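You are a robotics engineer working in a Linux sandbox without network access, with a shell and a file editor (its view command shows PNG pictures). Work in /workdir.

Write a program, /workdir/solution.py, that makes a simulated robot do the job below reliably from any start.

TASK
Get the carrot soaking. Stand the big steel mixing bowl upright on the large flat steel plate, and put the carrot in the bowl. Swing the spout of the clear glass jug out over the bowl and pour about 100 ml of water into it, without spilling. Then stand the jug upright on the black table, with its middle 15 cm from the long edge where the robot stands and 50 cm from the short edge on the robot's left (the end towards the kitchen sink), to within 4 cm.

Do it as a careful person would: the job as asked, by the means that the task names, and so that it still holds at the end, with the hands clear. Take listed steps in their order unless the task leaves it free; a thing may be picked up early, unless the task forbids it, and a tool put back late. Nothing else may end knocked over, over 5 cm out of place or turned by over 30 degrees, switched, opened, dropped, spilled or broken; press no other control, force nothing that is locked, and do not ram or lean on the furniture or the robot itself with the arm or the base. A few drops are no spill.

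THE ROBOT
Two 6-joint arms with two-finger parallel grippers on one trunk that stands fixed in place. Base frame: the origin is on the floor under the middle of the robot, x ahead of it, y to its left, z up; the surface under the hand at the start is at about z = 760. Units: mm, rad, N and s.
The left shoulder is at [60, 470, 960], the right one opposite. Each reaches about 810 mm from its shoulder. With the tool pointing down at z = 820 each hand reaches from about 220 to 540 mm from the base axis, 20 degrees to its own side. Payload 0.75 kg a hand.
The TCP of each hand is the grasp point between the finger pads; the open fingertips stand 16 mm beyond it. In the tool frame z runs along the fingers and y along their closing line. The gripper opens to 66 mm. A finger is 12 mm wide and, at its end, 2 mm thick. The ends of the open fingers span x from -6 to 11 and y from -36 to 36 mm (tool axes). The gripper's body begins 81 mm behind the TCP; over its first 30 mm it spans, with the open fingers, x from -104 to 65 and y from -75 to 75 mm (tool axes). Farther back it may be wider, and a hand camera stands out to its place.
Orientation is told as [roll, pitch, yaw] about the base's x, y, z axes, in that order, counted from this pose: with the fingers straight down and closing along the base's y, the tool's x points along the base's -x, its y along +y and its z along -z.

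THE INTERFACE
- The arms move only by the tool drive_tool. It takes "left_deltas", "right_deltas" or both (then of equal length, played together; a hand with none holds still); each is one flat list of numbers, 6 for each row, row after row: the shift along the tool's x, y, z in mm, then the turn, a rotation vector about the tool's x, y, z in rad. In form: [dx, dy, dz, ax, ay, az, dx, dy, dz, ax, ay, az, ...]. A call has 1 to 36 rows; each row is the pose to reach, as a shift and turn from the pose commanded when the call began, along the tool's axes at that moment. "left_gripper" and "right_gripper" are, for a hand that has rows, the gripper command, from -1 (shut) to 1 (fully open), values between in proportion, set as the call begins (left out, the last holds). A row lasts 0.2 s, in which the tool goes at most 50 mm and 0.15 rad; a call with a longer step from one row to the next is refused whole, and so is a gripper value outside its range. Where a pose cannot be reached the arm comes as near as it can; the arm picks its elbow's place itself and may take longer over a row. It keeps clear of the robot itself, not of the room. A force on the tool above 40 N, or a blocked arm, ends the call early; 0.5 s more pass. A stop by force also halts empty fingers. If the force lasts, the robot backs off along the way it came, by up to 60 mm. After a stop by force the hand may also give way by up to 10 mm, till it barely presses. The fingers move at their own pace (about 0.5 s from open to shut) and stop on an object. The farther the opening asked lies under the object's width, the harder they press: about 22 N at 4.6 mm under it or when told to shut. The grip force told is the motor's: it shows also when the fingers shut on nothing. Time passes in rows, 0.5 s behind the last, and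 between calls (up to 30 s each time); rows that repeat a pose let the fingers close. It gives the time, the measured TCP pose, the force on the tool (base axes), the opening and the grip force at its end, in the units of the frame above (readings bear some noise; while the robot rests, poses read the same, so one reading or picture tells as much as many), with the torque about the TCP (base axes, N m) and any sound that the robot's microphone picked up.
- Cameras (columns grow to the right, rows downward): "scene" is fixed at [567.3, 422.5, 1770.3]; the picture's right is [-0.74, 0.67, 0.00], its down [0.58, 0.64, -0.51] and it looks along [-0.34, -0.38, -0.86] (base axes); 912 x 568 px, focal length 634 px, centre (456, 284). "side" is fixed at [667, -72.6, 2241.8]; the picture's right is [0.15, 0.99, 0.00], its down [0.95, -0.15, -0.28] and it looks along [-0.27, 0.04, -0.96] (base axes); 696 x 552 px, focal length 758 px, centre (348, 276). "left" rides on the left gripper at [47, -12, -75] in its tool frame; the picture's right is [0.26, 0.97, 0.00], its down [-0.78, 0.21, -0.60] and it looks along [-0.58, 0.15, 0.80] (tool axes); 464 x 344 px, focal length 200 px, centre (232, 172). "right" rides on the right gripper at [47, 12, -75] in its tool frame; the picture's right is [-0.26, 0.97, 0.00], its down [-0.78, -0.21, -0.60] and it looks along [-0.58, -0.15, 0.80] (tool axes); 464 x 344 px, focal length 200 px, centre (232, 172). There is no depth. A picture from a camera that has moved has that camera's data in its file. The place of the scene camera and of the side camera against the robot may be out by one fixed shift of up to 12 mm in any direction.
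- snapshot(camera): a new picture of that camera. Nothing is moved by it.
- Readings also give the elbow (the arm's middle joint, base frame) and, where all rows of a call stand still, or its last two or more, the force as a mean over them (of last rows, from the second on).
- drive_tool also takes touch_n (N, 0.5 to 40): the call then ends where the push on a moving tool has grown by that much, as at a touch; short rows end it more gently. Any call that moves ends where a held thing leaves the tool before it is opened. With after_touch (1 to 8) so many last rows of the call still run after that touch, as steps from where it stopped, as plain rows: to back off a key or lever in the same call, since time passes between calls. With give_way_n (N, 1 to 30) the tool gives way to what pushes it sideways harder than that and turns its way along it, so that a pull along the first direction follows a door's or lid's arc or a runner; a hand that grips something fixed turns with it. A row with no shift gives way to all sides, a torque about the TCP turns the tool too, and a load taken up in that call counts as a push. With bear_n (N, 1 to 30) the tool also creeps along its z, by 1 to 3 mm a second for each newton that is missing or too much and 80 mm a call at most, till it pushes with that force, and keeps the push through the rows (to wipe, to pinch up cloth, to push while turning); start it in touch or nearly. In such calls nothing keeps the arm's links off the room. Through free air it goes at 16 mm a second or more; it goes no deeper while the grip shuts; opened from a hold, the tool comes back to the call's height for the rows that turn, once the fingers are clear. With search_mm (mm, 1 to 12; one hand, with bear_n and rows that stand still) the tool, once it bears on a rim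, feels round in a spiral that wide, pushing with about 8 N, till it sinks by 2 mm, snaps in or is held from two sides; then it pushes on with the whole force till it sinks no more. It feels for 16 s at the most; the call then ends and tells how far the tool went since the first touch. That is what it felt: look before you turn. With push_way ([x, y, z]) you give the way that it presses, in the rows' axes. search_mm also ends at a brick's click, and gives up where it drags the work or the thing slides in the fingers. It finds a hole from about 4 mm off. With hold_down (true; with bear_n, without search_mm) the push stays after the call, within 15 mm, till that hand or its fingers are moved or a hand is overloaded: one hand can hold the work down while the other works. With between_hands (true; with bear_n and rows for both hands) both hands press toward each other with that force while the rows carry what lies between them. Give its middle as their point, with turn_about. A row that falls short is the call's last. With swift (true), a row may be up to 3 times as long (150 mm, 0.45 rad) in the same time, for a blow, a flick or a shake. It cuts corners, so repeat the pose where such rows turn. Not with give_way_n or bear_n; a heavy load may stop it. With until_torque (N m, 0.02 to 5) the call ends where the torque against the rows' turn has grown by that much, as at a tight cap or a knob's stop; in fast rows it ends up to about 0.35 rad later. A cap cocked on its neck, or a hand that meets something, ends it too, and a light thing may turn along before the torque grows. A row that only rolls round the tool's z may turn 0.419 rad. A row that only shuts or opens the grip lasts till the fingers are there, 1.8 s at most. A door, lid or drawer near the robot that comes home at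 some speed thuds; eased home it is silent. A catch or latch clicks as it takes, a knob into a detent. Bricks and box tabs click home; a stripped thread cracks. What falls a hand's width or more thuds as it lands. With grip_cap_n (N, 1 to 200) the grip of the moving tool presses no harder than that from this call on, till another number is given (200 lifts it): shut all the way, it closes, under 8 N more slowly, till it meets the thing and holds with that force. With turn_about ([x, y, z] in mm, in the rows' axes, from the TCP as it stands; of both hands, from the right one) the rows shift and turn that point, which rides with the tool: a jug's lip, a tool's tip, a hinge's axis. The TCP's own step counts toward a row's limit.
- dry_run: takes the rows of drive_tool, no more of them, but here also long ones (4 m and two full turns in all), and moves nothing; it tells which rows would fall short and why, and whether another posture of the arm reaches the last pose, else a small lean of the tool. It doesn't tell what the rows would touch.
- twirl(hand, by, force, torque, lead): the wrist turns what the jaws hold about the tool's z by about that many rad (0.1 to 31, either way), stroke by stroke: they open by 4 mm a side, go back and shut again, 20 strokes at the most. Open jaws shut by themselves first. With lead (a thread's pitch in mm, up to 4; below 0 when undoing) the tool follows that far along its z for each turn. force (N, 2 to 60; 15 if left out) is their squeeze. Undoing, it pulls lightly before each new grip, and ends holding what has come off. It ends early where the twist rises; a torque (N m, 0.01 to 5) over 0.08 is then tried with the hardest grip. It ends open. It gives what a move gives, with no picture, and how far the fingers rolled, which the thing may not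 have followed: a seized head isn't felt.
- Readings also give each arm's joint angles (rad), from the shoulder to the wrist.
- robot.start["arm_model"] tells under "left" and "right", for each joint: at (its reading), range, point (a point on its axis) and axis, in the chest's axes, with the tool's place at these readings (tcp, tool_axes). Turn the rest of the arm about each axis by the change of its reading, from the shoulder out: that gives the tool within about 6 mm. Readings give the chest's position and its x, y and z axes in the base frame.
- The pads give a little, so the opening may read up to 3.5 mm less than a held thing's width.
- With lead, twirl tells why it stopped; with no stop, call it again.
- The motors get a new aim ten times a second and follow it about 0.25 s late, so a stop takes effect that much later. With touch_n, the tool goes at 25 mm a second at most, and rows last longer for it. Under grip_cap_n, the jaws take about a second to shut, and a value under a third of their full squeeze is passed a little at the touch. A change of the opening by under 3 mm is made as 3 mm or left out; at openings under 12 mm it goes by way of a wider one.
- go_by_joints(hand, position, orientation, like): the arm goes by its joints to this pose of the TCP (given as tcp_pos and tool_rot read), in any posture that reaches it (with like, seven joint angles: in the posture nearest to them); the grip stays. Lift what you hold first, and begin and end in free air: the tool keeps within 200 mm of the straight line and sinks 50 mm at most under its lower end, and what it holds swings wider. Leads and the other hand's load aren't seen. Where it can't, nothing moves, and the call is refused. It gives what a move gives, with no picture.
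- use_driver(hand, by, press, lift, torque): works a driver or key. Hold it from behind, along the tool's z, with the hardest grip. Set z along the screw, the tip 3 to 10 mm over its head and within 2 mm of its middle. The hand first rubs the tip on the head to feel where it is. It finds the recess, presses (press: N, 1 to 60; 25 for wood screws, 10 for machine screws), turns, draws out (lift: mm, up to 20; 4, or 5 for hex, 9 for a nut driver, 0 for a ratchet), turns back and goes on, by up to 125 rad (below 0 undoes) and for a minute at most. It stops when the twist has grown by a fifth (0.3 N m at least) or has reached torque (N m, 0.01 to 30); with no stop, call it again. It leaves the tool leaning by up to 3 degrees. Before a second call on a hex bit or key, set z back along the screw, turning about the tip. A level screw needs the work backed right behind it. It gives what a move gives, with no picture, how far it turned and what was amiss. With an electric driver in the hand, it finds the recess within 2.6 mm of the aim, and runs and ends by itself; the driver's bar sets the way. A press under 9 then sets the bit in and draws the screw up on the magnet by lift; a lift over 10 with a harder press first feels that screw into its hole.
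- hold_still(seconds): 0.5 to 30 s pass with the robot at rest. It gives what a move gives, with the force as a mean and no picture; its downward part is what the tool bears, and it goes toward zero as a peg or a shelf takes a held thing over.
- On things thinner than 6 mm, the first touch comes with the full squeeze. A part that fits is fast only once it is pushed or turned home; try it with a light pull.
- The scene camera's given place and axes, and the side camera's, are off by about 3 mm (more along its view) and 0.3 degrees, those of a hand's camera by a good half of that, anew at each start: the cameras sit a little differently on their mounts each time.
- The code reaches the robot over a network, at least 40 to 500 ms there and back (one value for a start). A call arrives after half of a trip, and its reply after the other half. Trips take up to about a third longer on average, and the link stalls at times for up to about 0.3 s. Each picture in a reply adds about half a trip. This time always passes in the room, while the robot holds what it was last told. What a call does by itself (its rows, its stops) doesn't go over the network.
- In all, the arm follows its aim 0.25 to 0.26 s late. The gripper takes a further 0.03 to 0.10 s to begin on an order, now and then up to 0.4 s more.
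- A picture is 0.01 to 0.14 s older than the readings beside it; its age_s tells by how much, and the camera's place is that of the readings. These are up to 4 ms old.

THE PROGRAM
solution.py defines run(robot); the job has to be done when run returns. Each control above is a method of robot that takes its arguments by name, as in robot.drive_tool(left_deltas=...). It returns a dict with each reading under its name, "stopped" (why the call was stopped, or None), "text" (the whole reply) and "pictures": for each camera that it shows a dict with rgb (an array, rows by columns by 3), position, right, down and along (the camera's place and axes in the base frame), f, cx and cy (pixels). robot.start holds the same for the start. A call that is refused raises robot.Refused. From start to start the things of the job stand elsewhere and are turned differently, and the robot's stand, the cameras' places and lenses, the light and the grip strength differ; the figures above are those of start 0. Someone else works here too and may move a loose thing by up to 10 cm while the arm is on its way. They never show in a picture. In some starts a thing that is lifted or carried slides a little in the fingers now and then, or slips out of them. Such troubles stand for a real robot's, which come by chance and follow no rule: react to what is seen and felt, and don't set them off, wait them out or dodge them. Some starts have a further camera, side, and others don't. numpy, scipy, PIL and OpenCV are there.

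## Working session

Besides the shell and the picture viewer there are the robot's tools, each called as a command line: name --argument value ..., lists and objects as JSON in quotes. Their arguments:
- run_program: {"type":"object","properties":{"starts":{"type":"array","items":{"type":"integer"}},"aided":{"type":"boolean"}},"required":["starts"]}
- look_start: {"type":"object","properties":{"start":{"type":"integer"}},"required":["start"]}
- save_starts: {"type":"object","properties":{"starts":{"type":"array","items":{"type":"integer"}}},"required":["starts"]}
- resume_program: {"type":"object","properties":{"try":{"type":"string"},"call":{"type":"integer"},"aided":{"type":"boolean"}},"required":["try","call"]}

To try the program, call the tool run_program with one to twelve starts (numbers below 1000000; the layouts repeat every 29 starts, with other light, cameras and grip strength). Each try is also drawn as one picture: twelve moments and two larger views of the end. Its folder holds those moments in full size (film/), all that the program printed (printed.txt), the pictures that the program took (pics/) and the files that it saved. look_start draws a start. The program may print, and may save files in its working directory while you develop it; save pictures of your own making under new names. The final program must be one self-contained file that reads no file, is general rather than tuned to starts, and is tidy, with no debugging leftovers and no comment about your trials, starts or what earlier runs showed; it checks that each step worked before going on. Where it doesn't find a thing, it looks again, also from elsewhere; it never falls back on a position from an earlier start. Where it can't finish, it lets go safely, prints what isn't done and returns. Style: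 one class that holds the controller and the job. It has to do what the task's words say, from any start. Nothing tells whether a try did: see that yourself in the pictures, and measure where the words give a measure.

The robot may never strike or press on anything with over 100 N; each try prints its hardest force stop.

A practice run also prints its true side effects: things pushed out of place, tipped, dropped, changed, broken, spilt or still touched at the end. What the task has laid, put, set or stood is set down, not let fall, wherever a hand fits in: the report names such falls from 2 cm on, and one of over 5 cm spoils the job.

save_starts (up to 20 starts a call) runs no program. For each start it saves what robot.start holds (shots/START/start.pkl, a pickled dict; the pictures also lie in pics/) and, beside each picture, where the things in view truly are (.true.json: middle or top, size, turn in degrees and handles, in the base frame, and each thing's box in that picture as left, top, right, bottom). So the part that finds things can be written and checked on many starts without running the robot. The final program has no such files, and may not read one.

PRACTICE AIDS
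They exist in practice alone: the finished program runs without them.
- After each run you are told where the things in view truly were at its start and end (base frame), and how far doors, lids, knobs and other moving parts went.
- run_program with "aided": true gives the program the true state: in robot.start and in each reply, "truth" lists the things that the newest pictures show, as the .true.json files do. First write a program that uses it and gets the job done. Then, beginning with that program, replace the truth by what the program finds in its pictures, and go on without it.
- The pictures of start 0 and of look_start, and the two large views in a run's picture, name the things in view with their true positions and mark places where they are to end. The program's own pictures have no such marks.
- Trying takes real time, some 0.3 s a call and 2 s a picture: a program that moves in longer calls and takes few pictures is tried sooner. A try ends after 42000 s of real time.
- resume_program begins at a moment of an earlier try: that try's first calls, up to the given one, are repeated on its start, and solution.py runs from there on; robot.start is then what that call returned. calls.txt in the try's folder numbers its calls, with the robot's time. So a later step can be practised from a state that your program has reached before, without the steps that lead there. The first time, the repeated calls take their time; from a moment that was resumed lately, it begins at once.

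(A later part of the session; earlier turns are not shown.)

```bash
cd /workdir; cat src/3_vision.py
```

```text
# ---------------------------------------------------------------- pictures

# How far a fit may shift and tilt: for a fresh camera, for a levelled one, and for a thing in the fingers.
LOOSE = (25.0, 25.0, 25.0, 3 * DEG, 3 * DEG)
LEVELLED = (25.0, 25.0, 3.0, 0.7 * DEG, 0.7 * DEG)
HELD = (1.5, 1.5, 1.5, 5 * DEG, 5 * DEG)


def prepare(picture, fingers=()):
    """A picture with its camera's data, a grey copy and the pixels that no finger covers."""
    rgb = picture["rgb"].astype(np.float32)
    free = np.zeros(rgb.shape[:2], np.uint8)
    free[3:-3, 3:-3] = 1
    for outline in fingers:
        cv2.fillPoly(free, [np.int32(outline)], 0)
    axes = np.array([picture[k] for k in ("right", "down", "along")], float)
    return Record(rgb=rgb, grey=cv2.GaussianBlur(rgb.mean(2), (0, 0), 0.6), free=free, axes=axes,
                  eye=np.array(picture["position"], float), f=picture["f"],
                  centre=np.array([picture["cx"], picture["cy"]]) - 0.5)


def project(view, points):
    """Pixels and depths of points."""
    local = (points - view.eye) @ view.axes.T
    depth = np.maximum(local[..., 2], 1.0)
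    return view.centre + view.f * local[..., :2] / depth[..., None], depth


def cast(view, pixels, z):
    """Where the rays through pixels meet the level plane at height z."""
    xy = (np.asarray(pixels, float) - view.centre) / view.f
    rays = xy @ view.axes[:2] + view.axes[2]
    return view.eye + rays * (z - view.eye[2]) / np.minimum(rays[..., 2:], -1e-3)


def sample(image, pixels, order=1, mode="nearest"):
    return map_coordinates(image, [pixels[..., 1], pixels[..., 0]], order=order, mode=mode)


def in_sight(view, pixels):
    return sample(view.free, pixels, 0, "constant") > 0


def off_axis(view, points, middle):
    """How far from the middle of a level circle the sight lines to points pass through its plane."""
    crossing = cast(view, project(view, points)[0], middle[2])
    return np.linalg.norm(crossing - middle, axis=-1)


def hide(view, points, margin=3):
    """The view without what the hull of these points covers."""
    free = view.free.copy()
    hull = cv2.convexHull(np.int32(np.clip(project(view, points)[0], -2000, 2000)))
    cv2.fillPoly(free, [hull], 0)
    cv2.polylines(free, [hull], True, 0, 2 * margin)
    return Record(**{**vars(view), "free": free})


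def trace(view, shape, points, tangents):
    """A shape's edges in the picture: pixels, normals from bright to dark, pixels a mm, and which are in sight."""
    pixels, depth = project(view, points)
    along = project(view, points + 0.1 * tangents)[0] - pixels
    along /= np.linalg.norm(along, axis=-1, keepdims=True) + 1e-9
    normals, scale = np.stack([-along[..., 1], along[..., 0]], -1), view.f / depth
    covered = False
    if shape.tube:
        rings = np.split(pixels, 4, axis=-2)
        gap = ((np.concatenate(rings[::-1], axis=-2) - pixels) * normals).sum(-1)
        covered = (gap > 0) & (gap < 2 * shape.tube * scale + 2)
        pixels = pixels + normals * shape.tube * scale[..., None]
    return pixels, normals, scale, in_sight(view, pixels) & ~np.array(covered)


def contrast(view, pixels, normals, span=1.0):
    """How much the brightness falls across pixels."""
    inner, outer = sample(view.grey, pixels - span * normals), sample(view.grey, pixels + span * normals)
    return (inner - outer) / (0.5 * (inner + outer) + 25)


def fit_outline(view, shape, position, rot, doubt=LOOSE, pivot=None):
    """Moves a shape's outline onto the picture by three shifts and two tilts, each held back by its doubt.

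    Gives the pose with its covariance, the share of the outline that is in sight and the share of that which fits.
    """
    pivot = position if pivot is None else pivot
    change, stiffness = np.zeros(5), np.diag(0.5 / np.array(doubt)) ** 2
    for span in (5.0, 3.5, 2.5, 2.0, 2.0, 2.0):
        tilt = turn(rot[:, :2] @ change[3:])
        middle, axes = pivot + change[:3] + tilt @ (position - pivot), tilt @ rot
        points = middle + shape.points @ axes.T
        pixels, normals, scale, seen = trace(view, shape, points, shape.tangents @ axes.T)
        if shape.mouth:
            seen &= (shape.points[:, 2] == 0) | (off_axis(view, points, middle) < shape.mouth)
        offsets = np.linspace(-1, 1, 33) * span * np.maximum(scale, 1.0)[:, None]
        response = contrast(view, pixels[:, None] + normals[:, None] * offsets[..., None], normals[:, None])
        best = np.argmax(response * (1 - 0.3 * np.linspace(-1, 1, 33) ** 2), axis=1)
        rows = np.arange(len(best))
        miss, strength = offsets[rows, best], np.clip(response[rows, best] / 0.25, 0, 1) * seen
        slope = (normals @ view.axes[:2] - np.outer((normals * (pixels - view.centre)).sum(1) / view.f, view.axes[2]))
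        slope *= scale[:, None]
        jacobian = np.c_[slope, np.cross(points - pivot - change[:3], slope) @ rot[:, :2]]
        step, tolerance = np.zeros(5), np.maximum(0.6 * scale, 0.7)
        for softness in (8, 3, 1.5, 1):
            weight = 0.25 * strength / (1 + ((miss - jacobian @ step) / (softness * tolerance)) ** 2)
            normal = jacobian.T @ (weight[:, None] * jacobian) + stiffness
            step = np.linalg.solve(normal, jacobian.T @ (weight * miss) - stiffness @ change)
        change += step
    fits = (np.abs(miss - jacobian @ step) < 1.5 * tolerance) & (strength > 0.3)
    tilt = turn(rot[:, :2] @ change[3:])
    return Record(position=pivot + change[:3] + tilt @ (position - pivot), rot=tilt @ rot,
                  spread=0.25 * np.linalg.inv(normal), seen=in_sight(view, pixels).mean(),
                  fit=fits.sum() / max(seen.sum(), 1))


def best_fit(fits):
    """The fit with the most to show for it, or None if that is too little."""
    fit = max(fits, key=lambda f: f.fit * f.seen / (f.seen + 0.3), default=None)
    return fit if fit and fit.fit > 0.68 and fit.seen > 0.15 else None


def search_outline(view, shape, near=None, within=0.0, doubt=LOOSE):
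    """Looks for an upright thing all over the table, or around a place. Gives the best fit or None."""
    low, high = (TABLE_AREA if near is None else (near[:2] - within, near[:2] + within))
    height = shape.height if near is None else near[2]
    pitch = np.clip(2.2 * (view.eye[2] - height) / view.f, 2.5, 6.0)
    grid = np.stack(np.meshgrid(np.arange(low[0], high[0], pitch), np.arange(low[1], high[1], pitch),
                                height + doubt[2] * np.array([-0.5, 0.0, 0.5])), -1).reshape(-1, 3)
    if near is None:
        grid = grid[np.all(np.abs(project(view, grid)[0] - view.centre) < view.centre + 50, axis=1)]
    if not len(grid):
        return None
    points, tangents = shape.points[::3], shape.tangents[::3]
    scores = []
    for part in np.array_split(grid, 1 + len(grid) // 4000):
        pixels, normals, _, seen = trace(view, shape, part[:, None] + points, tangents)
        response = np.tanh(contrast(view, pixels, normals, 1.8) / 0.3)
        scores.append((response * seen).sum(1) / (seen.sum(1) + 0.4 * len(points)))
    scores, fits = np.concatenate(scores), []
    for _ in range(4):
        place = grid[np.argmax(scores)]
        scores[np.linalg.norm(grid - place, axis=1) < 12] = -1
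        fits.append(fit_outline(view, shape, place, np.eye(3), doubt))
    return best_fit([f for f in fits if abs(f.position[2] - height) < 32 and f.rot[2, 2] > np.cos(11 * DEG)])


def search_held(view, shape, position, rot, tcp):
    """Looks for a thing that may have swung about the fingertips. Gives the best fit or None."""
    swings = [turn(rot @ [a * DEG, b * DEG, 0.0]) for a in range(-18, 19, 6) for b in range(-18, 19, 6)]
    return best_fit([fit_outline(view, shape, tcp + s @ (position - tcp), s @ rot, HELD, tcp) for s in swings])


def orange(view):
    """The pixels that have a carrot's colour."""
    hue, saturation, value = cv2.split(cv2.cvtColor(cv2.GaussianBlur(view.rgb, (0, 0), 0.7), cv2.COLOR_RGB2HSV))
    return np.uint8((hue > 4) & (hue < 32) & (saturation > 0.48) & (value > 95))


def find_carrot(view, z=TABLE + 14):
    """The orange patch of a carrot's build: where to grip it, the way to its thick end, and if it shows whole."""
    mask = cv2.morphologyEx(orange(view), cv2.MORPH_CLOSE, np.ones((3, 3), np.uint8)) & view.free
    count, labels = cv2.connectedComponents(mask)
    border, found = cv2.dilate(1 - view.free, np.ones((3, 3), np.uint8)) > 0, []
    for label in range(1, count):
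        rows, columns = np.nonzero(labels == label)
        if len(rows) < 60:
            continue
        points = cast(view, np.c_[columns, rows], z)
        areas = project(view, points)[1] ** 3 / (view.f ** 2 * (view.eye[2] - z))
        middle = areas @ points / areas.sum()
        way = np.linalg.eigh(np.cov(points.T, aweights=areas))[1][:, 2]
        along = (points - middle) @ way
        if along.max() > -along.min():
            way, along = -way, -along
        length = np.ptp(along)
        on_table = np.all(middle[:2] > TABLE_AREA[0]) and np.all(middle[:2] < TABLE_AREA[1])
        if on_table and 50 < length < 215 and 10 < areas.sum() / length < 38:
            whole = length > 135 and not border[rows, columns].any()
            grip = middle + way * ((along.max() + along.min() + CARROT_LENGTH) / 2 - CARROT_GRIP)
            found.append(Record(position=grip if whole else middle, way=way, whole=whole, area=areas.sum(),
                                length=length))
    return max(found, key=lambda carrot: carrot.area, default=None)


def handle_scores(view, jug):
    """For each whole degree of bearing, how much the picture shows the jug's handle there."""
    out = np.stack([heading(a * DEG) for a in range(360)])[:, None] @ jug.rot.T
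    across = np.cross(jug.rot[:, 2], out)
    line = jug.position + out * JUG_HANDLE[:, :1] + JUG_HANDLE[:, 1:] * jug.rot[:, 2]
    pixels = [project(view, line + offset * across)[0] for offset in (-10.0, -5.0, 5.0, 10.0)]
    a, b, c, d = (sample(view.grey, p) for p in pixels)
    seen = in_sight(view, pixels[0]) & in_sight(view, pixels[3])
    one, other = (np.tanh(4 * (inner - outer) / (0.5 * (inner + outer) + 25)) for inner, outer in ((b, a), (c, d)))
    band = np.minimum(one, other).clip(0) + 0.25 * (np.abs(one) + np.abs(other))
    return gaussian_filter1d((band * seen).sum(1) / (seen.sum(1) + 5), 1.5, mode="wrap")


def warm_pixels(view):
    """How much warmer than the grey table each pixel is, from 0 to 1."""
    red, _, blue = cv2.split(view.rgb)
    tint = np.log((red + 12) / (blue + 12))
    pixels = project(view, np.mgrid[290:490:5, -700:760:5, TABLE:TABLE + 1].reshape(3, -1).T)[0]
    on_table = sample(tint, pixels[in_sight(view, pixels)])
    return np.clip((tint - (np.percentile(on_table, 25) if len(on_table) else 0) - 0.06) / 0.15, 0, 1)


def find_edge(view, middle, outward, reach, length):
    """The straight line near a place where the grey table ends and the warm floor begins, or None."""
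    warmth, offsets, best = warm_pixels(view), np.arange(-reach, reach, 2.0), None
    for angle in outward + np.arange(-9, 9.1, 0.5) * DEG:
        out = heading(angle)
        grid = middle + offsets[:, None, None] * out + np.arange(-length, length, 6.0)[:, None] * np.cross(Z, out)
        pixels = project(view, grid)[0]
        warm, seen = sample(warmth, pixels), in_sight(view, pixels)
        inner = np.maximum(*(sum(np.roll(warm, k, 0) for k in band) / len(band) for band in ((1, 2), range(3, 12))))
        outer = sum(np.roll(warm, -k, 0) for k in (1, 2, 3)) / 3
        seen &= np.roll(seen, 11, 0) & np.roll(seen, -3, 0)
        scores = ((outer - inner) * seen).sum(1)[11:-3] / (seen.sum(1)[11:-3] + 15)
        if scores.max() > (best.score if best else 0.22):
            best = Record(point=middle + offsets[11 + np.argmax(scores)] * out, out=out, score=scores.max())
    return best


def near_edge(view):
    return find_edge(view, np.array([245.0, view.eye[1], TABLE]), np.pi, 130, 400)


def find_goal(view):
    """The jug's place, measured off from the table's near and left edges, or None."""
    near = near_edge(view)
    left = near and find_edge(view, at_height([near.point[0] + 170, 890.0], TABLE), np.pi / 2, 200, 170)
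    if not left or abs(near.out @ left.out) > np.sin(5 * DEG):
        return None
    offsets = [near.out @ near.point - GOAL_FROM_NEAR, left.out @ left.point - GOAL_FROM_LEFT, TABLE]
    return np.linalg.solve([near.out, left.out, Z], offsets)


def wall_tint(view, bowl):
    """How blue the bowl's inside looks on a grid of radii and bearings; NaN where something is in the way."""
    heights = np.interp(POOL_RADII, BOWL_INSIDE[:, 1], BOWL_INSIDE[:, 0])
    points = bowl + np.stack([circle(r, h - BOWL_DEPTH, 120)[0] for r, h in zip(POOL_RADII, heights)])
    pixels = project(view, points)[0]
    red, _, blue = (sample(channel, pixels) for channel in cv2.split(cv2.GaussianBlur(view.rgb, (0, 0), 0.7)))
    carrot = cv2.dilate(orange(view), np.ones((7, 7), np.uint8))
    seen = in_sight(view, pixels) & (sample(carrot, pixels, 0) == 0) & (off_axis(view, points, bowl) < 117)
    return np.where(seen & (np.maximum(red, blue) < 245), np.log((blue + 10) / (red + 10)), np.nan)


def pool_volume(dry, wet):
    """The ml of water in the bowl, from where its blue tint ends on the wall; 0 until it covers the floor."""
    change = np.ma.masked_invalid(wet - dry)
    profile = np.ma.median(change, axis=1).filled(0.0)
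    falls = -gaussian_filter1d(profile, 3.0, order=1, mode="nearest") * (POOL_RADII > BOWL_INSIDE[0, 1] - 3)
    edge = int(np.argmax(falls))
    around = slice(max(edge - 6, 0), edge + 7)
    if profile[:edge].mean() - profile[edge:].mean() < 0.02 or falls[around].sum() < 0.015:
        return 0.0
    radius = np.average(POOL_RADII[around], weights=falls[around].clip(0))
    return float(np.interp(radius, *POOL_ML.T))
```

```bash
cd /workdir; cat src/4_arm.py src/5_ctl.py
```

```text
# ---------------------------------------------------------------- the arms

HANDS = ("left", "right")
SIDE = {"left": 1, "right": -1}
OTHER = {"left": "right", "right": "left"}
JOINTS = [0, 1, 3, 4, 5, 6]
WRIST = 200.0                # from the TCP back to the middle of the wrist
STRETCH = 565.0              # from shoulder to wrist; farther out, friction reads as a collision
STICTION = np.array([0.004, 0.013, 0.009, 0.004, 0.0055, 0.0045])   # how far each joint trails its command


def read_arm(start, hand):
    model, chest = start["arm_model"][hand], np.array(start["chest position"])
    axes = np.array(model["axis"])[JOINTS]
    return Record(at=np.array(model["at"])[JOINTS], limits=np.array(model["range"])[JOINTS],
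                  points=np.array(model["point"])[JOINTS] + chest, axes=axes / np.linalg.norm(axes, axis=1)[:, None],
                  shoulder=np.array(model["point"][1]) + chest, tcp=np.array(model["tcp"]) + chest,
                  rot=Rotation.from_matrix(np.array(model["tool_axes"]).T).as_matrix())


def forward(arm, joints):
    """The TCP's place and axes at these joint angles, and each joint's point and axis."""
    rot, shift, points, axes = np.eye(3), np.zeros(3), [], []
    for point, axis, angle in zip(arm.points, arm.axes, joints - arm.at):
        points.append(rot @ point + shift)
        axes.append(rot @ axis)
        step = cv2.Rodrigues(axis * angle)[0]
        shift, rot = shift + rot @ (point - step @ point), rot @ step
    return rot @ arm.tcp + shift, rot @ arm.rot, np.array(points), np.array(axes)


def inverse(arm, position, rot, joints):
    """Joint angles for a pose, starting from the given ones, and by how much they miss it."""
    for _ in range(40):
        now, axes_now, points, axes = forward(arm, joints)
        miss = np.r_[position - now, WRIST * turn_vector(rot @ axes_now.T)]
        if np.linalg.norm(miss) < 0.1:
            break
        jacobian = np.vstack([np.cross(axes, now - points).T, WRIST * axes.T])
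        step = np.linalg.solve(jacobian.T @ jacobian + 30 * np.eye(6), jacobian.T @ miss)
        joints = np.clip(joints + step / max(1.0, np.abs(step).max() / 0.4), *arm.limits.T)
    return joints, float(np.linalg.norm(miss))


def posture(arm, position, rot):
    """Joint angles for a pose with the elbow up and the wrist bent down, and by how much they miss it."""
    out = position - WRIST * rot[:, 2] - arm.shoulder
    swing = arm.axes[0, 2] * bearing(out)
    tries = [inverse(arm, position, rot, np.array([swing, 0.2, 1.5, 0.0, 1.4, roll])) for roll in (0.0, 2.1, -2.1)]
    return min(tries, key=lambda t: t[1] + 100 * (t[0][4] < 0) + 0.1 * abs(t[0][3]))


def offset_prior(arm):
    """Covariance of the joints' offsets: they turn the tool by some degrees but shift the TCP only a little."""
    tcp, _, points, axes = forward(arm, arm.at)
    to_joints = np.linalg.inv(np.vstack([np.cross(axes, tcp - points).T, axes.T]))
    return to_joints @ np.diag([4, 4, 7] + [2.5 * DEG] * 3) ** 2 @ to_joints.T + np.eye(6) * (0.2 * DEG) ** 2


def stretch(arm, position, rot):
    return float(np.linalg.norm(position - WRIST * rot[:, 2] - arm.shoulder))


def strides(start, end, step, swing):
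    """How many rows lie between two poses if a row may shift by step and turn by swing."""
    return max(np.linalg.norm(end[0] - start[0]) / step, np.linalg.norm(turn_vector(end[1] @ start[1].T)) / swing)


def between(start, end, step, swing):
    """The rows' poses on the straight way to the end."""
    (p0, r0), (p1, r1) = start, end
    rotation = turn_vector(r1 @ r0.T)
    shares = np.linspace(0, 1, 1 + max(1, int(np.ceil(strides(start, end, step, swing)))))[1:]
    return [(p0 + share * (p1 - p0), turn(share * rotation) @ r0) for share in shares]


def camera_pose(eye, target, tool_x, side):
    """The tool's pose that shows the target from there, in the part of the picture above the fingers."""
    sight = np.array([-0.25, 0.1 * side, 1.0])
    rot = frame(target - eye, tool_x) @ frame(sight, X).T
    return eye - rot @ np.array([47.0, -12.0 * side, -75.0]), rot



def pinch(middle, angle, radius, lean):
    """The tool's pose that pinches a round wall from above at this bearing, with the hand leaning outward."""
    out = heading(angle)
    return middle + radius * out, frame(-np.cos(lean) * Z - np.sin(lean) * out, np.cross(out, Z))


def backed(pose, distance):
    return pose[0] - distance * pose[1][:, 2], pose[1]


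def shifted(pose, shift):
    return pose[0] + shift, pose[1]


def upright(rot):
    return frame(Z, rot[:, 0])


# ---------------------------------------------------------------- the controller and the job

class Trouble(Exception):
    """A step could not be done."""


class CarrotSoak:
    def __init__(self, robot):
        self.robot = robot
        self.state = robot.start
        self.read_arms = {hand: read_arm(robot.start, hand) for hand in HANDS}
        self.arms = {hand: read_arm(robot.start, hand) for hand in HANDS}
        self.doubt = {hand: offset_prior(self.arms[hand]) for hand in HANDS}
        self.lead = {hand: np.zeros(6) for hand in HANDS}
        self.held = {}
        self.bowl = {}
        self.plate = self.carrot = self.jug = self.goal = self.dry = None

    # ------------------------------------------------------------ moving

    def read_pose(self, hand):
        rot = Rotation.from_euler("xyz", self.state[f"{hand}_tool_rot"]).as_matrix() @ DOWN
        return np.array(self.state[f"{hand}_tcp_pos"], float), rot

    def joints(self, hand):
        read = np.array(self.state[f"{hand}_joint angles"])[JOINTS]
        return inverse(self.read_arms[hand], *self.read_pose(hand), read)[0]

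    def pose(self, hand):
        """Where the tool is, with the joints' offsets that the pictures have shown so far."""
        return forward(self.arms[hand], self.joints(hand))[:2]

    def opening(self, hand):
        return self.state[f"{hand}_gripper_width"]

    def follow(self, hand, path):
        """Drives through closely spaced poses, leading each joint by its stiction. False if the arm was stopped."""
        arm = self.arms[hand]
        for first in range(0, len(path), 34):
            joints, lead, rows = self.joints(hand), self.lead[hand], []
            origin, axes = forward(self.read_arms[hand], joints + lead)[:2]
            for position, rot in path[first:first + 34]:
                ahead, miss = inverse(arm, position, rot, joints)
                if miss > 25:
                    raise Trouble(f"the {hand} hand can't reach {np.round(position)}")
                lead = np.clip(lead + np.clip(4 * (ahead - joints), -STICTION, STICTION), -STICTION, STICTION)
                joints = ahead
                position, rot = forward(self.read_arms[hand], joints + lead)[:2]
                rows += [*(axes.T @ (position - origin)), *turn_vector(axes.T @ rot)]
            self.state = self.robot.drive_tool(**{f"{hand}_deltas": [float(v) for v in rows]})
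            self.lead[hand] = lead
            if self.state["stopped"]:
                self.lead[hand] = np.zeros(6)
            if hand in self.held and self.opening(hand) < 1.5:
                raise Trouble(f"the {self.held.pop(hand).name} has slipped out of the fingers")
            if self.state["stopped"]:
                return False
        return True

    def move(self, hand, *poses, step=25.0, swing=0.1):
        """Goes through the poses on straight lines; after a stop it goes on more slowly, but not against a thing."""
        poses = list(poses)
        for _ in range(3):
            path, ends, last = [], [], self.pose(hand)
            for pose in poses:
                path += between(last, pose, step, swing)
                ends.append(len(path))
                last = pose
            start = self.pose(hand)
            if self.follow(hand, path):
                return
            done = np.argmin([strides(self.pose(hand), pose, step, swing) for pose in path])
            poses = [pose for pose, end in zip(poses, ends) if end > done]
            if strides(start, self.pose(hand), 8.0, 0.03) < 1:
                break
            step, swing = 0.6 * step, 0.6 * swing
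        raise Trouble(f"the {hand} hand is held up: {self.state['stopped']}")

    def settle(self, hand, pose, step=10.0):
        """Goes to a pose, and makes up for what the soft joints leave."""
        for _ in range(3):
            self.move(hand, pose, step=step, swing=0.04)
            if strides(self.pose(hand), pose, 2.5, 1 * DEG) < 1:
                return

    def travel(self, hand, position, rot, step=35.0, swing=0.12):
        """Goes through free air by the joints, so that the wrist turns the way it can, and never sags."""
        arm = self.arms[hand]
        goal = posture(arm, position, rot)[0]
        for _ in range(3):
            joints, height, count = self.joints(hand), self.pose(hand)[0][2], 12
            for _ in range(2):
                path = []
                for share in np.linspace(0, 1, count + 1):
                    p, r = forward(arm, joints + share * (goal - joints))[:2]
                    path.append((at_height(p, max(p[2], height + share * (position[2] - height))), r))
                pace = max(strides(a, b, step, swing) for a, b in zip(path, path[1:]))
                count = max(1, int(np.ceil(count * pace)))
            if self.follow(hand, path[1:]):
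                return
            step, swing = 0.6 * step, 0.6 * swing
        raise Trouble(f"the {hand} arm is held up on its way")

    def grip(self, hand, opening, rows=5):
        """Sets the fingers' opening in mm; 0 squeezes."""
        self.state = self.robot.drive_tool(**{f"{hand}_deltas": [0.0] * 6 * rows,
                                              f"{hand}_gripper": float(np.clip(opening / 33 - 1, -1, 1))})
        if self.state["stopped"]:
            self.lead[hand] = np.zeros(6)

    def wait(self, seconds):
        self.state = self.robot.hold_still(seconds=seconds)

    # ------------------------------------------------------------ looking

    def look(self, hand):
        picture = dict(self.robot.snapshot(camera=hand)["pictures"][hand])
        (read, read_rot), (true, true_rot) = self.read_pose(hand), self.pose(hand)
        fix = true_rot @ read_rot.T
        picture["position"] = true + fix @ (np.array(picture["position"]) - read)
        for axis in ("right", "down", "along"):
            picture[axis] = fix @ picture[axis]
        fingers = OPEN_FINGERS if self.opening(hand) > 55 else SHUT_FINGERS
        return prepare(picture, [[(u if hand == "left" else 463 - u, v) for u, v in finger] for finger in fingers])

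    def learn(self, hand, view, point, rows, error, noise):
        """Corrects the joints' offsets, and the view, by how far a point's height and the axes are seen to be out.

        rows picks from the point's height and the turns about x, y and z. Gives the correction as a function.
        """
        arm, joints = self.arms[hand], self.joints(hand)
        before, before_rot, points, axes = forward(arm, joints)
        effect = np.vstack([np.cross(axes, point - points)[:, 2], axes.T])[rows]
        spread = effect @ self.doubt[hand] @ effect.T + noise
        if error @ np.linalg.solve(spread, error) < 25:
            gain = self.doubt[hand] @ effect.T @ np.linalg.inv(spread)
            self.doubt[hand] = self.doubt[hand] - gain @ effect @ self.doubt[hand]
            arm.at = arm.at - gain @ error
        after, after_rot = forward(arm, joints)[:2]
        fix = after_rot @ before_rot.T
        view.eye, view.axes = after + fix @ (view.eye - before), view.axes @ fix.T
        return lambda position, rot: (after + fix @ (position - before), fix @ rot)

    def level(self, hand, view, fit, height):
        """Learns from a thing that stands upright at a known height."""
        if fit.fit > 0.8 and fit.seen > 0.4:
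            error = np.r_[height - fit.position[2], np.cross(fit.rot[:, 2], Z)[:2]]
            noise = 4 * fit.spread[2:, 2:] + np.diag([3, 0.6 * DEG, 0.6 * DEG]) ** 2
            fit.position, fit.rot = self.learn(hand, view, fit.position, [0, 1, 2], error, noise)(fit.position, fit.rot)

    def square(self, hand, view, fit=None):
        """Learns from the table's near edge, which the robot faces squarely."""
        edge = near_edge(view)
        if edge and edge.score > 0.3:
            correct = self.learn(hand, view, edge.point, [3], np.array([-bearing(-edge.out)]), (1.2 * DEG) ** 2)
            if fit:
                fit.position, fit.rot = correct(fit.position, fit.rot)

    def hover(self, hand, spot, height, tool_x=-X):
        """Brings the camera over a spot, or as near to that as the arm reaches with ease."""
        arm = self.arms[hand]
        home = unit((arm.shoulder - spot) * FLAT)
        for back in range(0, 400, 10):
            eye = at_height(spot + back * home, max(height - 0.3 * back, 1120.0))
            pose = camera_pose(eye, spot, tool_x, SIDE[hand])
            if stretch(arm, *pose) < STRETCH - 15 and posture(arm, *pose)[1] < 20:
                return self.travel(hand, *pose)
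        raise Trouble(f"the {hand} camera can't get over {np.round(spot)}")

    def watch(self, hand, spot):
        """Looks at the bowl's place from the robot's side, leaving the room above it to the other hand."""
        arm, spot = self.arms[hand], at_height(spot, TABLE + 60)
        away = 255 if hand == "left" else 215
        for angle in np.arange(165, 120, -5) * DEG * SIDE[hand]:
            pose = camera_pose(spot + away * heading(angle) + 290 * Z, spot, -heading(angle), SIDE[hand])
            if stretch(arm, *pose) < STRETCH and posture(arm, *pose)[1] < 1:
                break
        if strides(self.pose(hand), pose, 25.0, 0.1) > 1:
            self.travel(hand, *pose)
        return self.look(hand)

    def park(self, hand):
        position, rot = self.pose(hand)
        if position[2] < 1010:
            self.move(hand, backed((position, rot), min(60, 1010 - position[2])))
            self.travel(hand, at_height(self.pose(hand)[0] + 40 * unit(self.arms[hand].shoulder - position), 1040), rot)
        self.travel(hand, np.array([300.0, 480.0 * SIDE[hand], 1130.0]), DOWN)

    def spots(self, hand, guess):
        """Where to look for a thing: where it was last seen, then along the table within this hand's reach."""
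        sweep = [np.array([350.0, y * SIDE[hand], TABLE]) for y in (120, 330, -80, 520)]
        return sweep if guess is None else [guess] + sorted(sweep, key=lambda spot: apart(spot, guess))

    def standing_height(self, shape, position):
        on_plate = shape is BOWL and self.plate is not None and apart(position, self.plate) < 80
        return shape.height + PLATE_THICKNESS * on_plate

    def locate(self, hand, shape, name, guess, height):
        """Finds a standing thing and measures it from above."""
        for spot in self.spots(hand, guess):
            for _ in range(3):
                self.hover(hand, at_height(spot, shape.height), height)
                view = self.look(hand)
                fit = search_outline(view, shape)
                if fit is None:
                    break
                if fit.seen > 0.55 and apart(fit.position, spot) < 70:
                    self.level(hand, view, fit, self.standing_height(shape, fit.position))
                    self.square(hand, view, fit)
                    return view, fit
                spot = fit.position
        raise Trouble(f"I don't find the {name}")

    # ------------------------------------------------------------ holding

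    def take(self, hand, name, pose, thing, widths):
        """Shuts the fingers at a pose and notes how the thing sits in them."""
        self.settle(hand, pose)
        self.grip(hand, 0, 7)
        if not widths[0] < self.opening(hand) < widths[1]:
            raise Trouble(f"the fingers have missed the {name}")
        self.held[hand] = Record(name=name, home=(thing.position, upright(thing.rot)))
        self.note_held(hand, thing, pose)

    def note_held(self, hand, thing, pose=None):
        position, rot = pose or self.pose(hand)
        self.held[hand].position, self.held[hand].rot = rot.T @ (thing.position - position), rot.T @ thing.rot

    def held_pose(self, hand):
        position, rot = self.pose(hand)
        return position + rot @ self.held[hand].position, rot @ self.held[hand].rot

    def holding(self, hand, position, rot):
        """The tool's pose that has the held thing at this pose."""
        tool = rot @ self.held[hand].rot.T
        return position - tool @ self.held[hand].position, tool

    def check_held(self, hand, shape):
        """Measures how the held thing sits now. False if the picture doesn't tell."""
        fit = search_held(self.look(hand), shape, *self.held_pose(hand), self.pose(hand)[0])
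        if fit:
            self.note_held(hand, fit)
        return bool(fit)

    def set_down(self, hand, position, rot, opening):
        """Lowers the held thing until it stands, opens the fingers and draws them out."""
        self.settle(hand, self.holding(hand, position + 12 * Z, rot))
        for _ in range(2):
            self.move(hand, self.holding(hand, position - 3 * Z, rot), step=4.0, swing=0.02)
        del self.held[hand]
        self.grip(hand, opening)
        self.move(hand, backed(self.pose(hand), 75), step=12.0)
```

```bash
cd /workdir; cat src/6_job.py; cat dbg.py
```

```text
    # ------------------------------------------------------------ the bowl

    def sight_plate(self, bowl=None):
        """Measures the plate with the left camera, and the bowl if it is over it. Gives both fits."""
        view = self.watch("left", self.plate)
        if bowl is None:
            plate = search_outline(view, PLATE, self.plate, 130)
            if plate:
                self.level("left", view, plate, PLATE.height)
        else:
            bowl = search_outline(view, BOWL, bowl, 60)
            if not bowl:
                raise Trouble("I don't see the bowl over the plate")
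            past = hide(view, bowl.position + BOWL.points @ bowl.rot.T)
            plate = search_outline(past, PLATE, self.plate, 130, LEVELLED)
        if plate:
            self.plate = at_height(plate.position, PLATE.height)
        return plate, bowl

    def sight_bowl(self, hand):
        """Measures the standing bowl from the side, and tells the other hand if it has been moved."""
        known = self.bowl.get(hand, self.bowl.get(OTHER[hand]))
        for _ in range(3):
            view = self.watch(hand, known)
            bowl = search_outline(view, BOWL, known, 130)
            if not bowl:
                break
            moved = bowl.position - known
            if hand in self.bowl and np.linalg.norm(moved) > 25:
                self.bowl[OTHER[hand]] = self.bowl.get(OTHER[hand], known) + moved
            self.level(hand, view, bowl, BOWL.height + PLATE_THICKNESS)
            self.bowl[hand] = known = bowl.position
            if np.linalg.norm(moved) < 40:
                return view, bowl
        raise Trouble("I don't see the bowl on the plate")

    def take_bowl(self):
        guess = self.bowl.get("right", np.array([350.0, -200.0, TABLE]))
        bowl = self.locate("right", BOWL, "bowl", guess, 1190)[1]
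        self.bowl["right"] = bowl.position

        def grip_pose():
            return backed(pinch(bowl.position - Z, -120 * DEG, 131.0, 20 * DEG), -18)

        self.travel("right", *backed(grip_pose(), 70))
        view = self.look("right")
        bowl = search_outline(view, BOWL, bowl.position, 20)
        if not bowl:
            raise Trouble("the bowl is no longer where it was")
        self.level("right", view, bowl, self.standing_height(BOWL, bowl.position))
        self.move("right", backed(grip_pose(), 45))
        self.take("right", "bowl", grip_pose(), bowl, (5, 20))
        self.move("right", shifted(self.pose("right"), 45 * Z), step=8.0)
        self.check_held("right", BOWL)
        self.settle("right", self.holding("right", bowl.position + 45 * Z, np.eye(3)))

    def stand_bowl(self):
        if self.plate is None:
            self.plate = self.locate("left", PLATE, "plate", None, 1140)[1].position
            self.sight_plate()
        self.take_bowl()
        shoulder = self.arms["right"].shoulder
        near = unit((shoulder - self.plate) * FLAT) * np.clip(apart(self.plate, shoulder) - 650, 5, 20)
        height = BOWL.height + PLATE_THICKNESS
        place = at_height(self.plate + near, height + 41)
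        self.move("right", self.holding("right", place, np.eye(3)), step=15.0)
        seen_at = place
        for _ in range(4):
            plate, bowl = self.sight_plate(seen_at)
            if not plate:
                self.plate = None
                raise Trouble("the plate is no longer where it was")
            self.note_held("right", Record(position=self.held_pose("right")[0], rot=frame(bowl.rot[:, 2], X)))
            off = (self.plate + near - bowl.position) * FLAT
            seen_at = bowl.position + off
            place = self.held_pose("right")[0] + off
            if np.linalg.norm(off) < 25:
                break
            self.move("right", self.holding("right", place, np.eye(3)), step=10.0)
        else:
            raise Trouble("I can't line the bowl up with the plate")
        self.bowl = {"right": place - (seen_at[2] - height) * Z, "left": at_height(seen_at, height)}
        self.set_down("right", self.bowl["right"], np.eye(3), 66)
        self.park("right")
        bowl = self.sight_plate(self.bowl["left"])[1]
        self.bowl["right"] += bowl.position - self.bowl["left"]
        self.bowl["left"] = bowl.position
        if apart(bowl.position, self.plate) > 40 or angle_between(bowl.rot[:, 2], Z) > 5 * DEG:
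            raise Trouble("the bowl doesn't stand flat on the plate")

    # ------------------------------------------------------------ the carrot

    def locate_carrot(self):
        """Finds the carrot on the table, and the hand that is to take it."""
        for hand in ("right", "left") if self.carrot is None or self.carrot[1] < -180 else ("left", "right"):
            for spot in self.spots(hand, np.array([350.0, -450.0, TABLE]) if self.carrot is None else self.carrot):
                tool_x = -X
                if apart(spot, self.arms[hand].shoulder) > 720:
                    continue
                if apart(spot, self.bowl[hand]) < 350:
                    self.park(OTHER[hand])
                for _ in range(3):
                    self.hover(hand, at_height(spot, TABLE), 1120, tool_x)
                    carrot = find_carrot(self.look(hand))
                    if carrot is None:
                        break
                    self.carrot = carrot.position
                    if carrot.whole and apart(carrot.position, spot) < 150:
                        return hand, carrot
                    spot, tool_x = carrot.position, carrot.way
            self.park(hand)
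        raise Trouble("I don't find the carrot")

    def carrot_grip(self, hand, carrot):
        """The pose that grips the carrot, leaning away from the stove, and towards the shoulder if it is far."""
        arm, position = self.arms[hand], at_height(carrot.position, TABLE + 20)
        outward = unit((position - arm.shoulder) * FLAT)
        for reach in np.arange(0, 0.7, 0.05):
            rot = frame(-Z + 0.1 * (X + carrot.way[0] * carrot.way) + reach * outward, carrot.way)
            if stretch(arm, position, rot) < STRETCH:
                return position, rot
        raise Trouble("the carrot is out of reach")

    def take_carrot(self, hand, carrot):
        self.travel(hand, *shifted(backed(self.carrot_grip(hand, carrot), 130), 30 * carrot.way))
        closer = find_carrot(self.look(hand))
        if not closer or not closer.whole or apart(closer.position, carrot.position) > 30 or closer.way @ carrot.way < 0.9:
            raise Trouble("the carrot is no longer where it was")
        pose = self.carrot_grip(hand, closer)
        self.move(hand, backed(pose, 45))
        self.take(hand, "carrot", pose, Record(position=pose[0], rot=frame(Z, closer.way)), (12, 40))
        self.move(hand, backed(self.pose(hand), 70), step=12.0)

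    def carrot_release(self, hand):
        """The pose that lays the carrot in the bowl, thick end first and nearest, or None if the bowl is too far."""
        arm, bowl = self.arms[hand], self.bowl[hand]
        home = unit((arm.shoulder - bowl) * FLAT)
        least = np.arcsin(self.held[hand].rot[0, 2]) + 12 * DEG
        for lean in np.arange(np.clip(least, 10 * DEG, 28 * DEG), 31 * DEG, 2 * DEG):
            pose = at_height(bowl + 8 * home, TABLE + 50), frame(-np.cos(lean) * Z - np.sin(lean) * home, home)
            if stretch(arm, *pose) < STRETCH + (15 if lean > 28 * DEG else 0):
                return pose
        return None

    def hand_over_carrot(self, hand):
        """Lays the carrot beside the bowl, where the other hand reaches it."""
        self.carrot = at_height([self.bowl[hand][0] - 30, self.bowl[hand][1] + 290 * SIDE[hand]], TABLE + 20)
        rot = frame(Z, self.arms[OTHER[hand]].shoulder - self.carrot)
        self.travel(hand, *self.holding(hand, self.carrot + 70 * Z, rot), step=20.0)
        self.set_down(hand, self.carrot + 3 * Z, rot, 60)
        self.park(hand)

    def carrot_in_bowl(self, hand):
        view, bowl = self.sight_bowl(hand)
        rows, columns = np.nonzero(orange(view) & view.free)
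        pixels = np.c_[columns, rows]
        in_mouth = np.linalg.norm(cast(view, pixels, bowl.position[2]) - bowl.position, axis=1) < 120
        on_floor = np.linalg.norm((cast(view, pixels, TABLE + 28) - bowl.position) * FLAT, axis=1) < 95
        return (in_mouth & on_floor).sum() > 250

    def put_carrot(self):
        if self.carrot is not None and self.carrot_in_bowl("left"):
            return
        for _ in range(2):
            hand, carrot = self.locate_carrot()
            self.take_carrot(hand, carrot)
            if self.carrot_release(hand):
                break
            self.hand_over_carrot(hand)
        else:
            raise Trouble("neither hand reaches into the bowl")
        position, rot = self.carrot_release(hand)
        home = unit(rot[:, 0] * FLAT)
        self.travel(hand, at_height(position + 250 * home, 945), rot, step=20.0)
        self.sight_bowl(OTHER[hand])
        pose = self.carrot_release(hand)
        if pose is None:
            raise Trouble("the bowl is out of reach")
        self.move(hand, (at_height(pose[0] + 25 * home, 945), pose[1]), shifted(pose, 25 * Z), step=15.0)
        self.settle(hand, pose, step=5.0)
        del self.held[hand]
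        self.grip(hand, 50)
        self.move(hand, shifted(pose, 30 * Z), (at_height(pose[0] + 40 * home, 1000), pose[1]), step=15.0)
        self.grip(hand, 66, 3)
        self.park(hand)
        if not self.carrot_in_bowl(OTHER[hand]):
            raise Trouble("I don't see the carrot in the bowl")

    # ------------------------------------------------------------ the jug

    def locate_jug(self):
        """Finds the jug; the x axis of the fit points to its spout."""
        guess = self.bowl["left"] + 230 * Y if self.jug is None else self.jug
        view, jug = self.locate("left", JUG, "jug", guess, 1190)
        for tool_x in (X, Y, -Y, -X, None):
            self.jug = jug.position
            scores = handle_scores(view, Record(position=jug.position, rot=np.eye(3)))
            best = int(np.argmax(scores))
            if scores[best] > max(0.55, np.roll(scores, -best)[20:-20].max() + 0.25):
                jug.rot = frame(Z, -heading(best * DEG))
                return jug
            if tool_x is not None:
                self.hover("left", jug.position, 1190, tool_x)
                view = self.look("left")
                jug = search_outline(view, JUG, jug.position, 130, LEVELLED) or jug
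        raise Trouble("I don't see the jug's handle")

    def take_jug(self):
        """Pinches the jug's neck beside the handle, on the side that leaves the wrist room to turn."""
        jug = self.locate_jug()

        def grip_pose(side):
            return pinch(jug.position - 10 * Z, bearing(-jug.rot[:, 0]) - side * JUG_GRIP, 44.5, 4 * DEG)

        side = min((1, -1), key=lambda s: max(2.6, abs(posture(self.arms["left"], *grip_pose(s))[0][5])))
        self.travel("left", *backed(grip_pose(side), 100))
        closer = search_outline(self.look("left"), JUG, jug.position, 20, LEVELLED)
        if not closer:
            raise Trouble("the jug is no longer where it was")
        jug.position = closer.position
        self.grip("left", 40, 3)
        self.move("left", backed(grip_pose(side), 60))
        self.take("left", "jug", grip_pose(side), jug, (2, 12))
        self.held["left"].side = side
        self.check_held("left", JUG)
        self.held["left"].home = self.held_pose("left")[0], jug.rot
        self.move("left", shifted(self.pose("left"), 30 * Z), step=6.0)
        self.check_held("left", JUG)

    def lift_jug(self):
        """Raises the jug's foot over the height of the bowl, keeping away from it."""
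        position, rot = self.held_pose("left")
        away = unit((position - self.bowl["left"]) * FLAT) * np.clip(240 - apart(position, self.bowl["left"]), 0, 30)
        self.move("left", self.holding("left", position + away + 20 * Z, upright(rot)),
                  self.holding("left", at_height(position + away, JUG_CARRIED), upright(rot)), step=12.0)

    def pour_pose(self, tilt, clearance=35.0):
        """The tool's pose that has the jug at this tilt, its lip coming over the bowl and its body above the rim.

        The jug tilts towards the left shoulder, so the wrist stays where the arm is strong.
        """
        bowl, held = self.bowl["left"], self.held["left"]
        way = heading(bearing(self.arms["left"].shoulder - bowl) - 37 * DEG)
        level = frame(Z, way) @ turn(held.side * (JUG_GRIP - 5 * DEG) * Z)
        wrist = held.rot.T @ (-WRIST * Z - held.position)

        def raised(position, rot):
            hull = position + JUG_HULL @ rot.T
            beyond = np.maximum(np.linalg.norm((hull - bowl) * FLAT, axis=1) - 150, 0)
            return position + Z * (np.maximum(bowl[2] + 4 + clearance - 1.5 * beyond, 895) - hull[:, 2]).max()

        rot = turn(np.cross(Z, way) * max(tilt, SWUNG_OUT)) @ level
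        position = raised(bowl - 25 * way - rot @ JUG_LIP, rot)
        if tilt < SWUNG_OUT:
            share = tilt / SWUNG_OUT
            place = share * (position + rot @ wrist) + (1 - share) * np.array([350.0, bowl[1] + 200, 0.0])
            rot = turn(np.cross(Z, way) * tilt) @ level
            position = raised(place - rot @ wrist, rot)
        return self.holding("left", position, rot)

    def tilt_jug(self, tilt, clearance=35.0, swing=0.05):
        now = angle_between(self.held_pose("left")[1][:, 2], Z)
        tilts = np.linspace(now, tilt, 2 + int(abs(tilt - now) / (5 * DEG)))[1:]
        self.move("left", *(self.pour_pose(t, clearance) for t in tilts), step=15.0, swing=swing)

    def water_tint(self):
        position, rot = self.held_pose("left")
        position = position + self.bowl["right"] - self.bowl["left"]
        return wall_tint(hide(self.look("right"), position + JUG_HULL @ rot.T), self.bowl["right"])

    def pour_water(self):
        self.park("left")
        self.sight_bowl("right")
        self.take_jug()
        self.lift_jug()
        self.travel("left", *self.pour_pose(0.0, 45.0), step=15.0, swing=0.07)
        self.sight_bowl("right")
        for tilt in (30 * DEG, 55 * DEG):
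            self.tilt_jug(tilt, 45.0)
            self.check_held("left", JUG)
        self.tilt_jug(SWUNG_OUT)
        if self.dry is None:
            self.dry = self.water_tint()
        tilt, poured = 68 * DEG, pool_volume(self.dry, self.water_tint())
        while poured < WANTED_ML - 6 and tilt < 108 * DEG:
            tilt += np.clip((WANTED_ML - poured) / 40, 0.5, 1.5) * DEG
            self.tilt_jug(tilt, swing=0.01)
            self.wait(2.0)
            poured = pool_volume(self.dry, self.water_tint())
            print(f"tilt {tilt / DEG:.1f} poured {poured:.0f}")
        self.tilt_jug(70 * DEG)
        self.wait(3.0)
        poured = pool_volume(self.dry, self.water_tint())
        self.tilt_jug(0.0, 45.0)
        self.park("right")
        print(f"The bowl holds about {poured:.0f} ml of water.")
        if poured < WANTED_ML - 25:
            raise Trouble("too little water has come out")

    def survey(self, spot):
        """Looks along the table's left end. Gives the view and the jug's place, if the edges show."""
        eye = np.array([spot[0] + 40, spot[1] + 220, 1220.0])
        self.travel("left", *camera_pose(eye, at_height(eye - 90 * X, TABLE), heading(165 * DEG), 1))
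        view = self.look("left")
        self.square("left", view)
        return view, find_goal(view)

    def find_place(self):
        for x, y in ((380, 390), (380, 480), (340, 320)):
            self.goal = self.survey(np.array([x, y]))[1]
            if self.goal is not None:
                return
        raise Trouble("I don't see the table's edges")

    def stand_jug(self):
        if "left" not in self.held:
            self.take_jug()
        spout = -X * self.held["left"].side
        rot, place = frame(Z, spout), at_height(self.goal + JUG_MIDDLE * spout, self.held["left"].home[0][2])
        height = max(self.held_pose("left")[0][2], place[2] + 30)
        self.travel("left", *self.holding("left", at_height(place, height), rot), step=15.0, swing=0.07)
        self.check_held("left", JUG)
        self.held["left"].home = place, rot
        self.move("left", self.holding("left", place + 30 * Z, rot), step=12.0, swing=0.05)
        self.set_down("left", place, rot, 40)
        self.grip("left", 66, 3)
        self.jug = place
        view, goal = self.survey(self.goal)
        jug = search_outline(view, JUG, place, 60, LEVELLED)
        if goal is None or jug is None:
            raise Trouble("I don't see the jug at its place")
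        off = (goal + JUG_MIDDLE * spout - jug.position) * FLAT
        self.goal = self.goal + off
        print(f"The jug stands {np.linalg.norm(off):.0f} mm from its place.")
        if np.linalg.norm(off) > 18:
            raise Trouble("the jug stands off its place")

    # ------------------------------------------------------------ the whole job

    def let_go(self):
        """Puts back what the hands hold and takes them out of the way."""
        for hand in sorted(HANDS, key=lambda h: h in self.held):
            try:
                if hand in self.held:
                    if self.held[hand].name == "jug" and self.held_pose(hand)[1][2, 2] < 0.95:
                        self.tilt_jug(0.0, 45.0)
                    position, rot = self.held[hand].home
                    height = max(self.held_pose(hand)[0][2], position[2] + 30)
                    self.travel(hand, *self.holding(hand, at_height(position, height), rot), step=15.0, swing=0.07)
                    self.set_down(hand, position, rot, 40)
                elif self.opening(hand) < 35:
                    self.grip(hand, 40)
                self.park(hand)
                self.grip(hand, 66, 3)
            except (Trouble, self.robot.Refused) as trouble:
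                print(f"Trouble while letting go: {trouble}.")

    def run(self):
        steps = [("stand the bowl on the plate", self.stand_bowl),
                 ("put the carrot in the bowl", self.put_carrot),
                 ("find the jug's place", self.find_place),
                 ("pour the water", self.pour_water),
                 ("stand the jug at its place", self.stand_jug)]
        for index, (name, step) in enumerate(steps):
            for _ in range(6):
                try:
                    step()
                    break
                except (Trouble, self.robot.Refused) as trouble:
                    print(f"Trying to {name}: {trouble}.")
                    self.let_go()
            else:
                print("Not done: " + ", ".join(name for name, _ in steps[index:]) + ".")
                return
        print("Done.")


def run(robot):
    CarrotSoak(robot).run()
# development wrapper: logs what the program sees against the truth
import sys,copy,glob,pickle,traceback; sys.path.insert(0,'/workdir')
import core
from core import *
np.set_printoptions(suppress=True,precision=1,linewidth=200)
class Dbg(CarrotSoak):
    def __init__(s,robot):
        s.T={}; s.mem={}; s.calls=[]; s.log=[]; s.depth=0; s.ncall=0
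        class P:
            Refused=robot.Refused; start=robot.start
            def __getattr__(p,n):
                def call(**k):
                    s.mem[s.ncall]=copy.deepcopy({a:b for a,b in vars(s).items() if a not in ('robot','state','log','mem','calls','T')})
                    r=getattr(robot,n)(**k); s.ncall+=1; s.got(r); s.calls.append((s.ncall,n,k,{a:b for a,b in r.items() if a not in('pictures','truth')}))
                    if r.get('stopped'): s.say('STOP',n,r['stopped'].split('(the read')[0],r['left_force'],r['right_force'])
                    for l in r['text'].split('\n'):
                        if 'sound' in l.lower(): s.say('SOUND',l)
                    return r
                return call
        super().__init__(P()); s.got(robot.start)
    def dump(s):
        pickle.dump(s.log,open('log.pkl','wb')); pickle.dump(dict(mem=s.mem,calls=s.calls,arm_model=s.robot.start['arm_model']),open('mem.pkl','wb'))
    def got(s,r):
        tr=r.get('truth') or []
        for t in (tr if isinstance(tr,list) else tr.values()): s.T[t['name']]=t
    def say(s,*a): print(f"[{s.ncall} {s.state['time_s']:.0f}s]",*a)
    def tr(s,n):
        t={'bowl':'steel mixing bowl','plate':'large steel plate','jug':'glass jug','carrot':'carrot'}[n]; t=s.T.get(t)
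        if not t: return None
        return t
    def brief(s,n):
        t=s.tr(n); return '' if not t else f"{n} {[int(x) for x in t['centre']]} y{t['yaw']:.0f} t{t['tilt']} z{int(t['foot_top_z'][0])}"
    def look(s,hand):
        v=super().look(hand); w=Record(**vars(v)); w.rgb=np.uint8(v.rgb); w.grey=None
        s.log.append(dict(n=s.ncall,hand=hand,by=sys._getframe(1).f_code.co_name+'<'+sys._getframe(2).f_code.co_name,v=w,T=dict(s.T),pose=s.pose(hand),bowl=dict(s.bowl),held={h:s.held_pose(h) for h in s.held},w=s.opening(hand)))
        return v
    def locate(s,hand,shape,name,*a):
        v,f=super().locate(hand,shape,name,*a); s.say('locate',name,f.position,'%.2f/%.2f'%(f.fit,f.seen),s.brief(name)); return v,f
    def sight_plate(s,bowl=None):
        p,b=super().sight_plate(bowl); s.say('plate',s.plate,p and '%.2f/%.2f'%(p.fit,p.seen),s.brief('plate'),*(() if b is None else ('bowl',b.position,'t%.1f'%(angle_between(b.rot[:,2],Z)/DEG),s.brief('bowl')))); return p,b
    def sight_bowl(s,hand):
        v,b=super().sight_bowl(hand); s.say('sight_bowl',hand,b.position,'%.2f/%.2f'%(b.fit,b.seen),s.brief('bowl'),s.brief('carrot')); return v,b
    def take(s,hand,name,pose,thing,widths):
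        try: super().take(hand,name,pose,thing,widths)
        finally: s.say('take',name,hand,'err',s.pose(hand)[0]-pose[0],'w',s.opening(hand),'F',s.state[hand+'_grasp_force'],thing.position,'%.0f'%(bearing(thing.rot[:,0])/DEG),s.brief(name))
    def check_held(s,hand,shape):
        r=super().check_held(hand,shape); h=s.held[hand]; s.say('held',r,h.position,h.rot[:,2]/DEG,'tilt %.1f'%(angle_between(s.held_pose(hand)[1][:,2],Z)/DEG),s.held_pose(hand)[0],s.brief(h.name)); return r
    def survey(s,spot):
        v,g=super().survey(spot); t=s.T.get('black glass table'); s.say('survey',g,t and np.array(t['top'])+[20,470,0],s.brief('jug')); return v,g
def run(robot,cls=Dbg):
    c=cls(robot)
    try: c.run()
    except Exception: traceback.print_exc(file=sys.stdout)
    finally: c.dump()
def resume(robot,run,start,call,cls=Dbg):
    M=pickle.load(open(glob.glob(f'/workdir/runs/{run:03d}_start{start}')[0]+'/mem.pkl','rb'))
    now=robot.start
    class R:
        Refused=robot.Refused; start={**now,'arm_model':M['arm_model']}
        def __getattr__(p,n): return getattr(robot,n)
    c=cls(R()); vars(c).update(M['mem'][call]); c.model=M['arm_model']; return c
```

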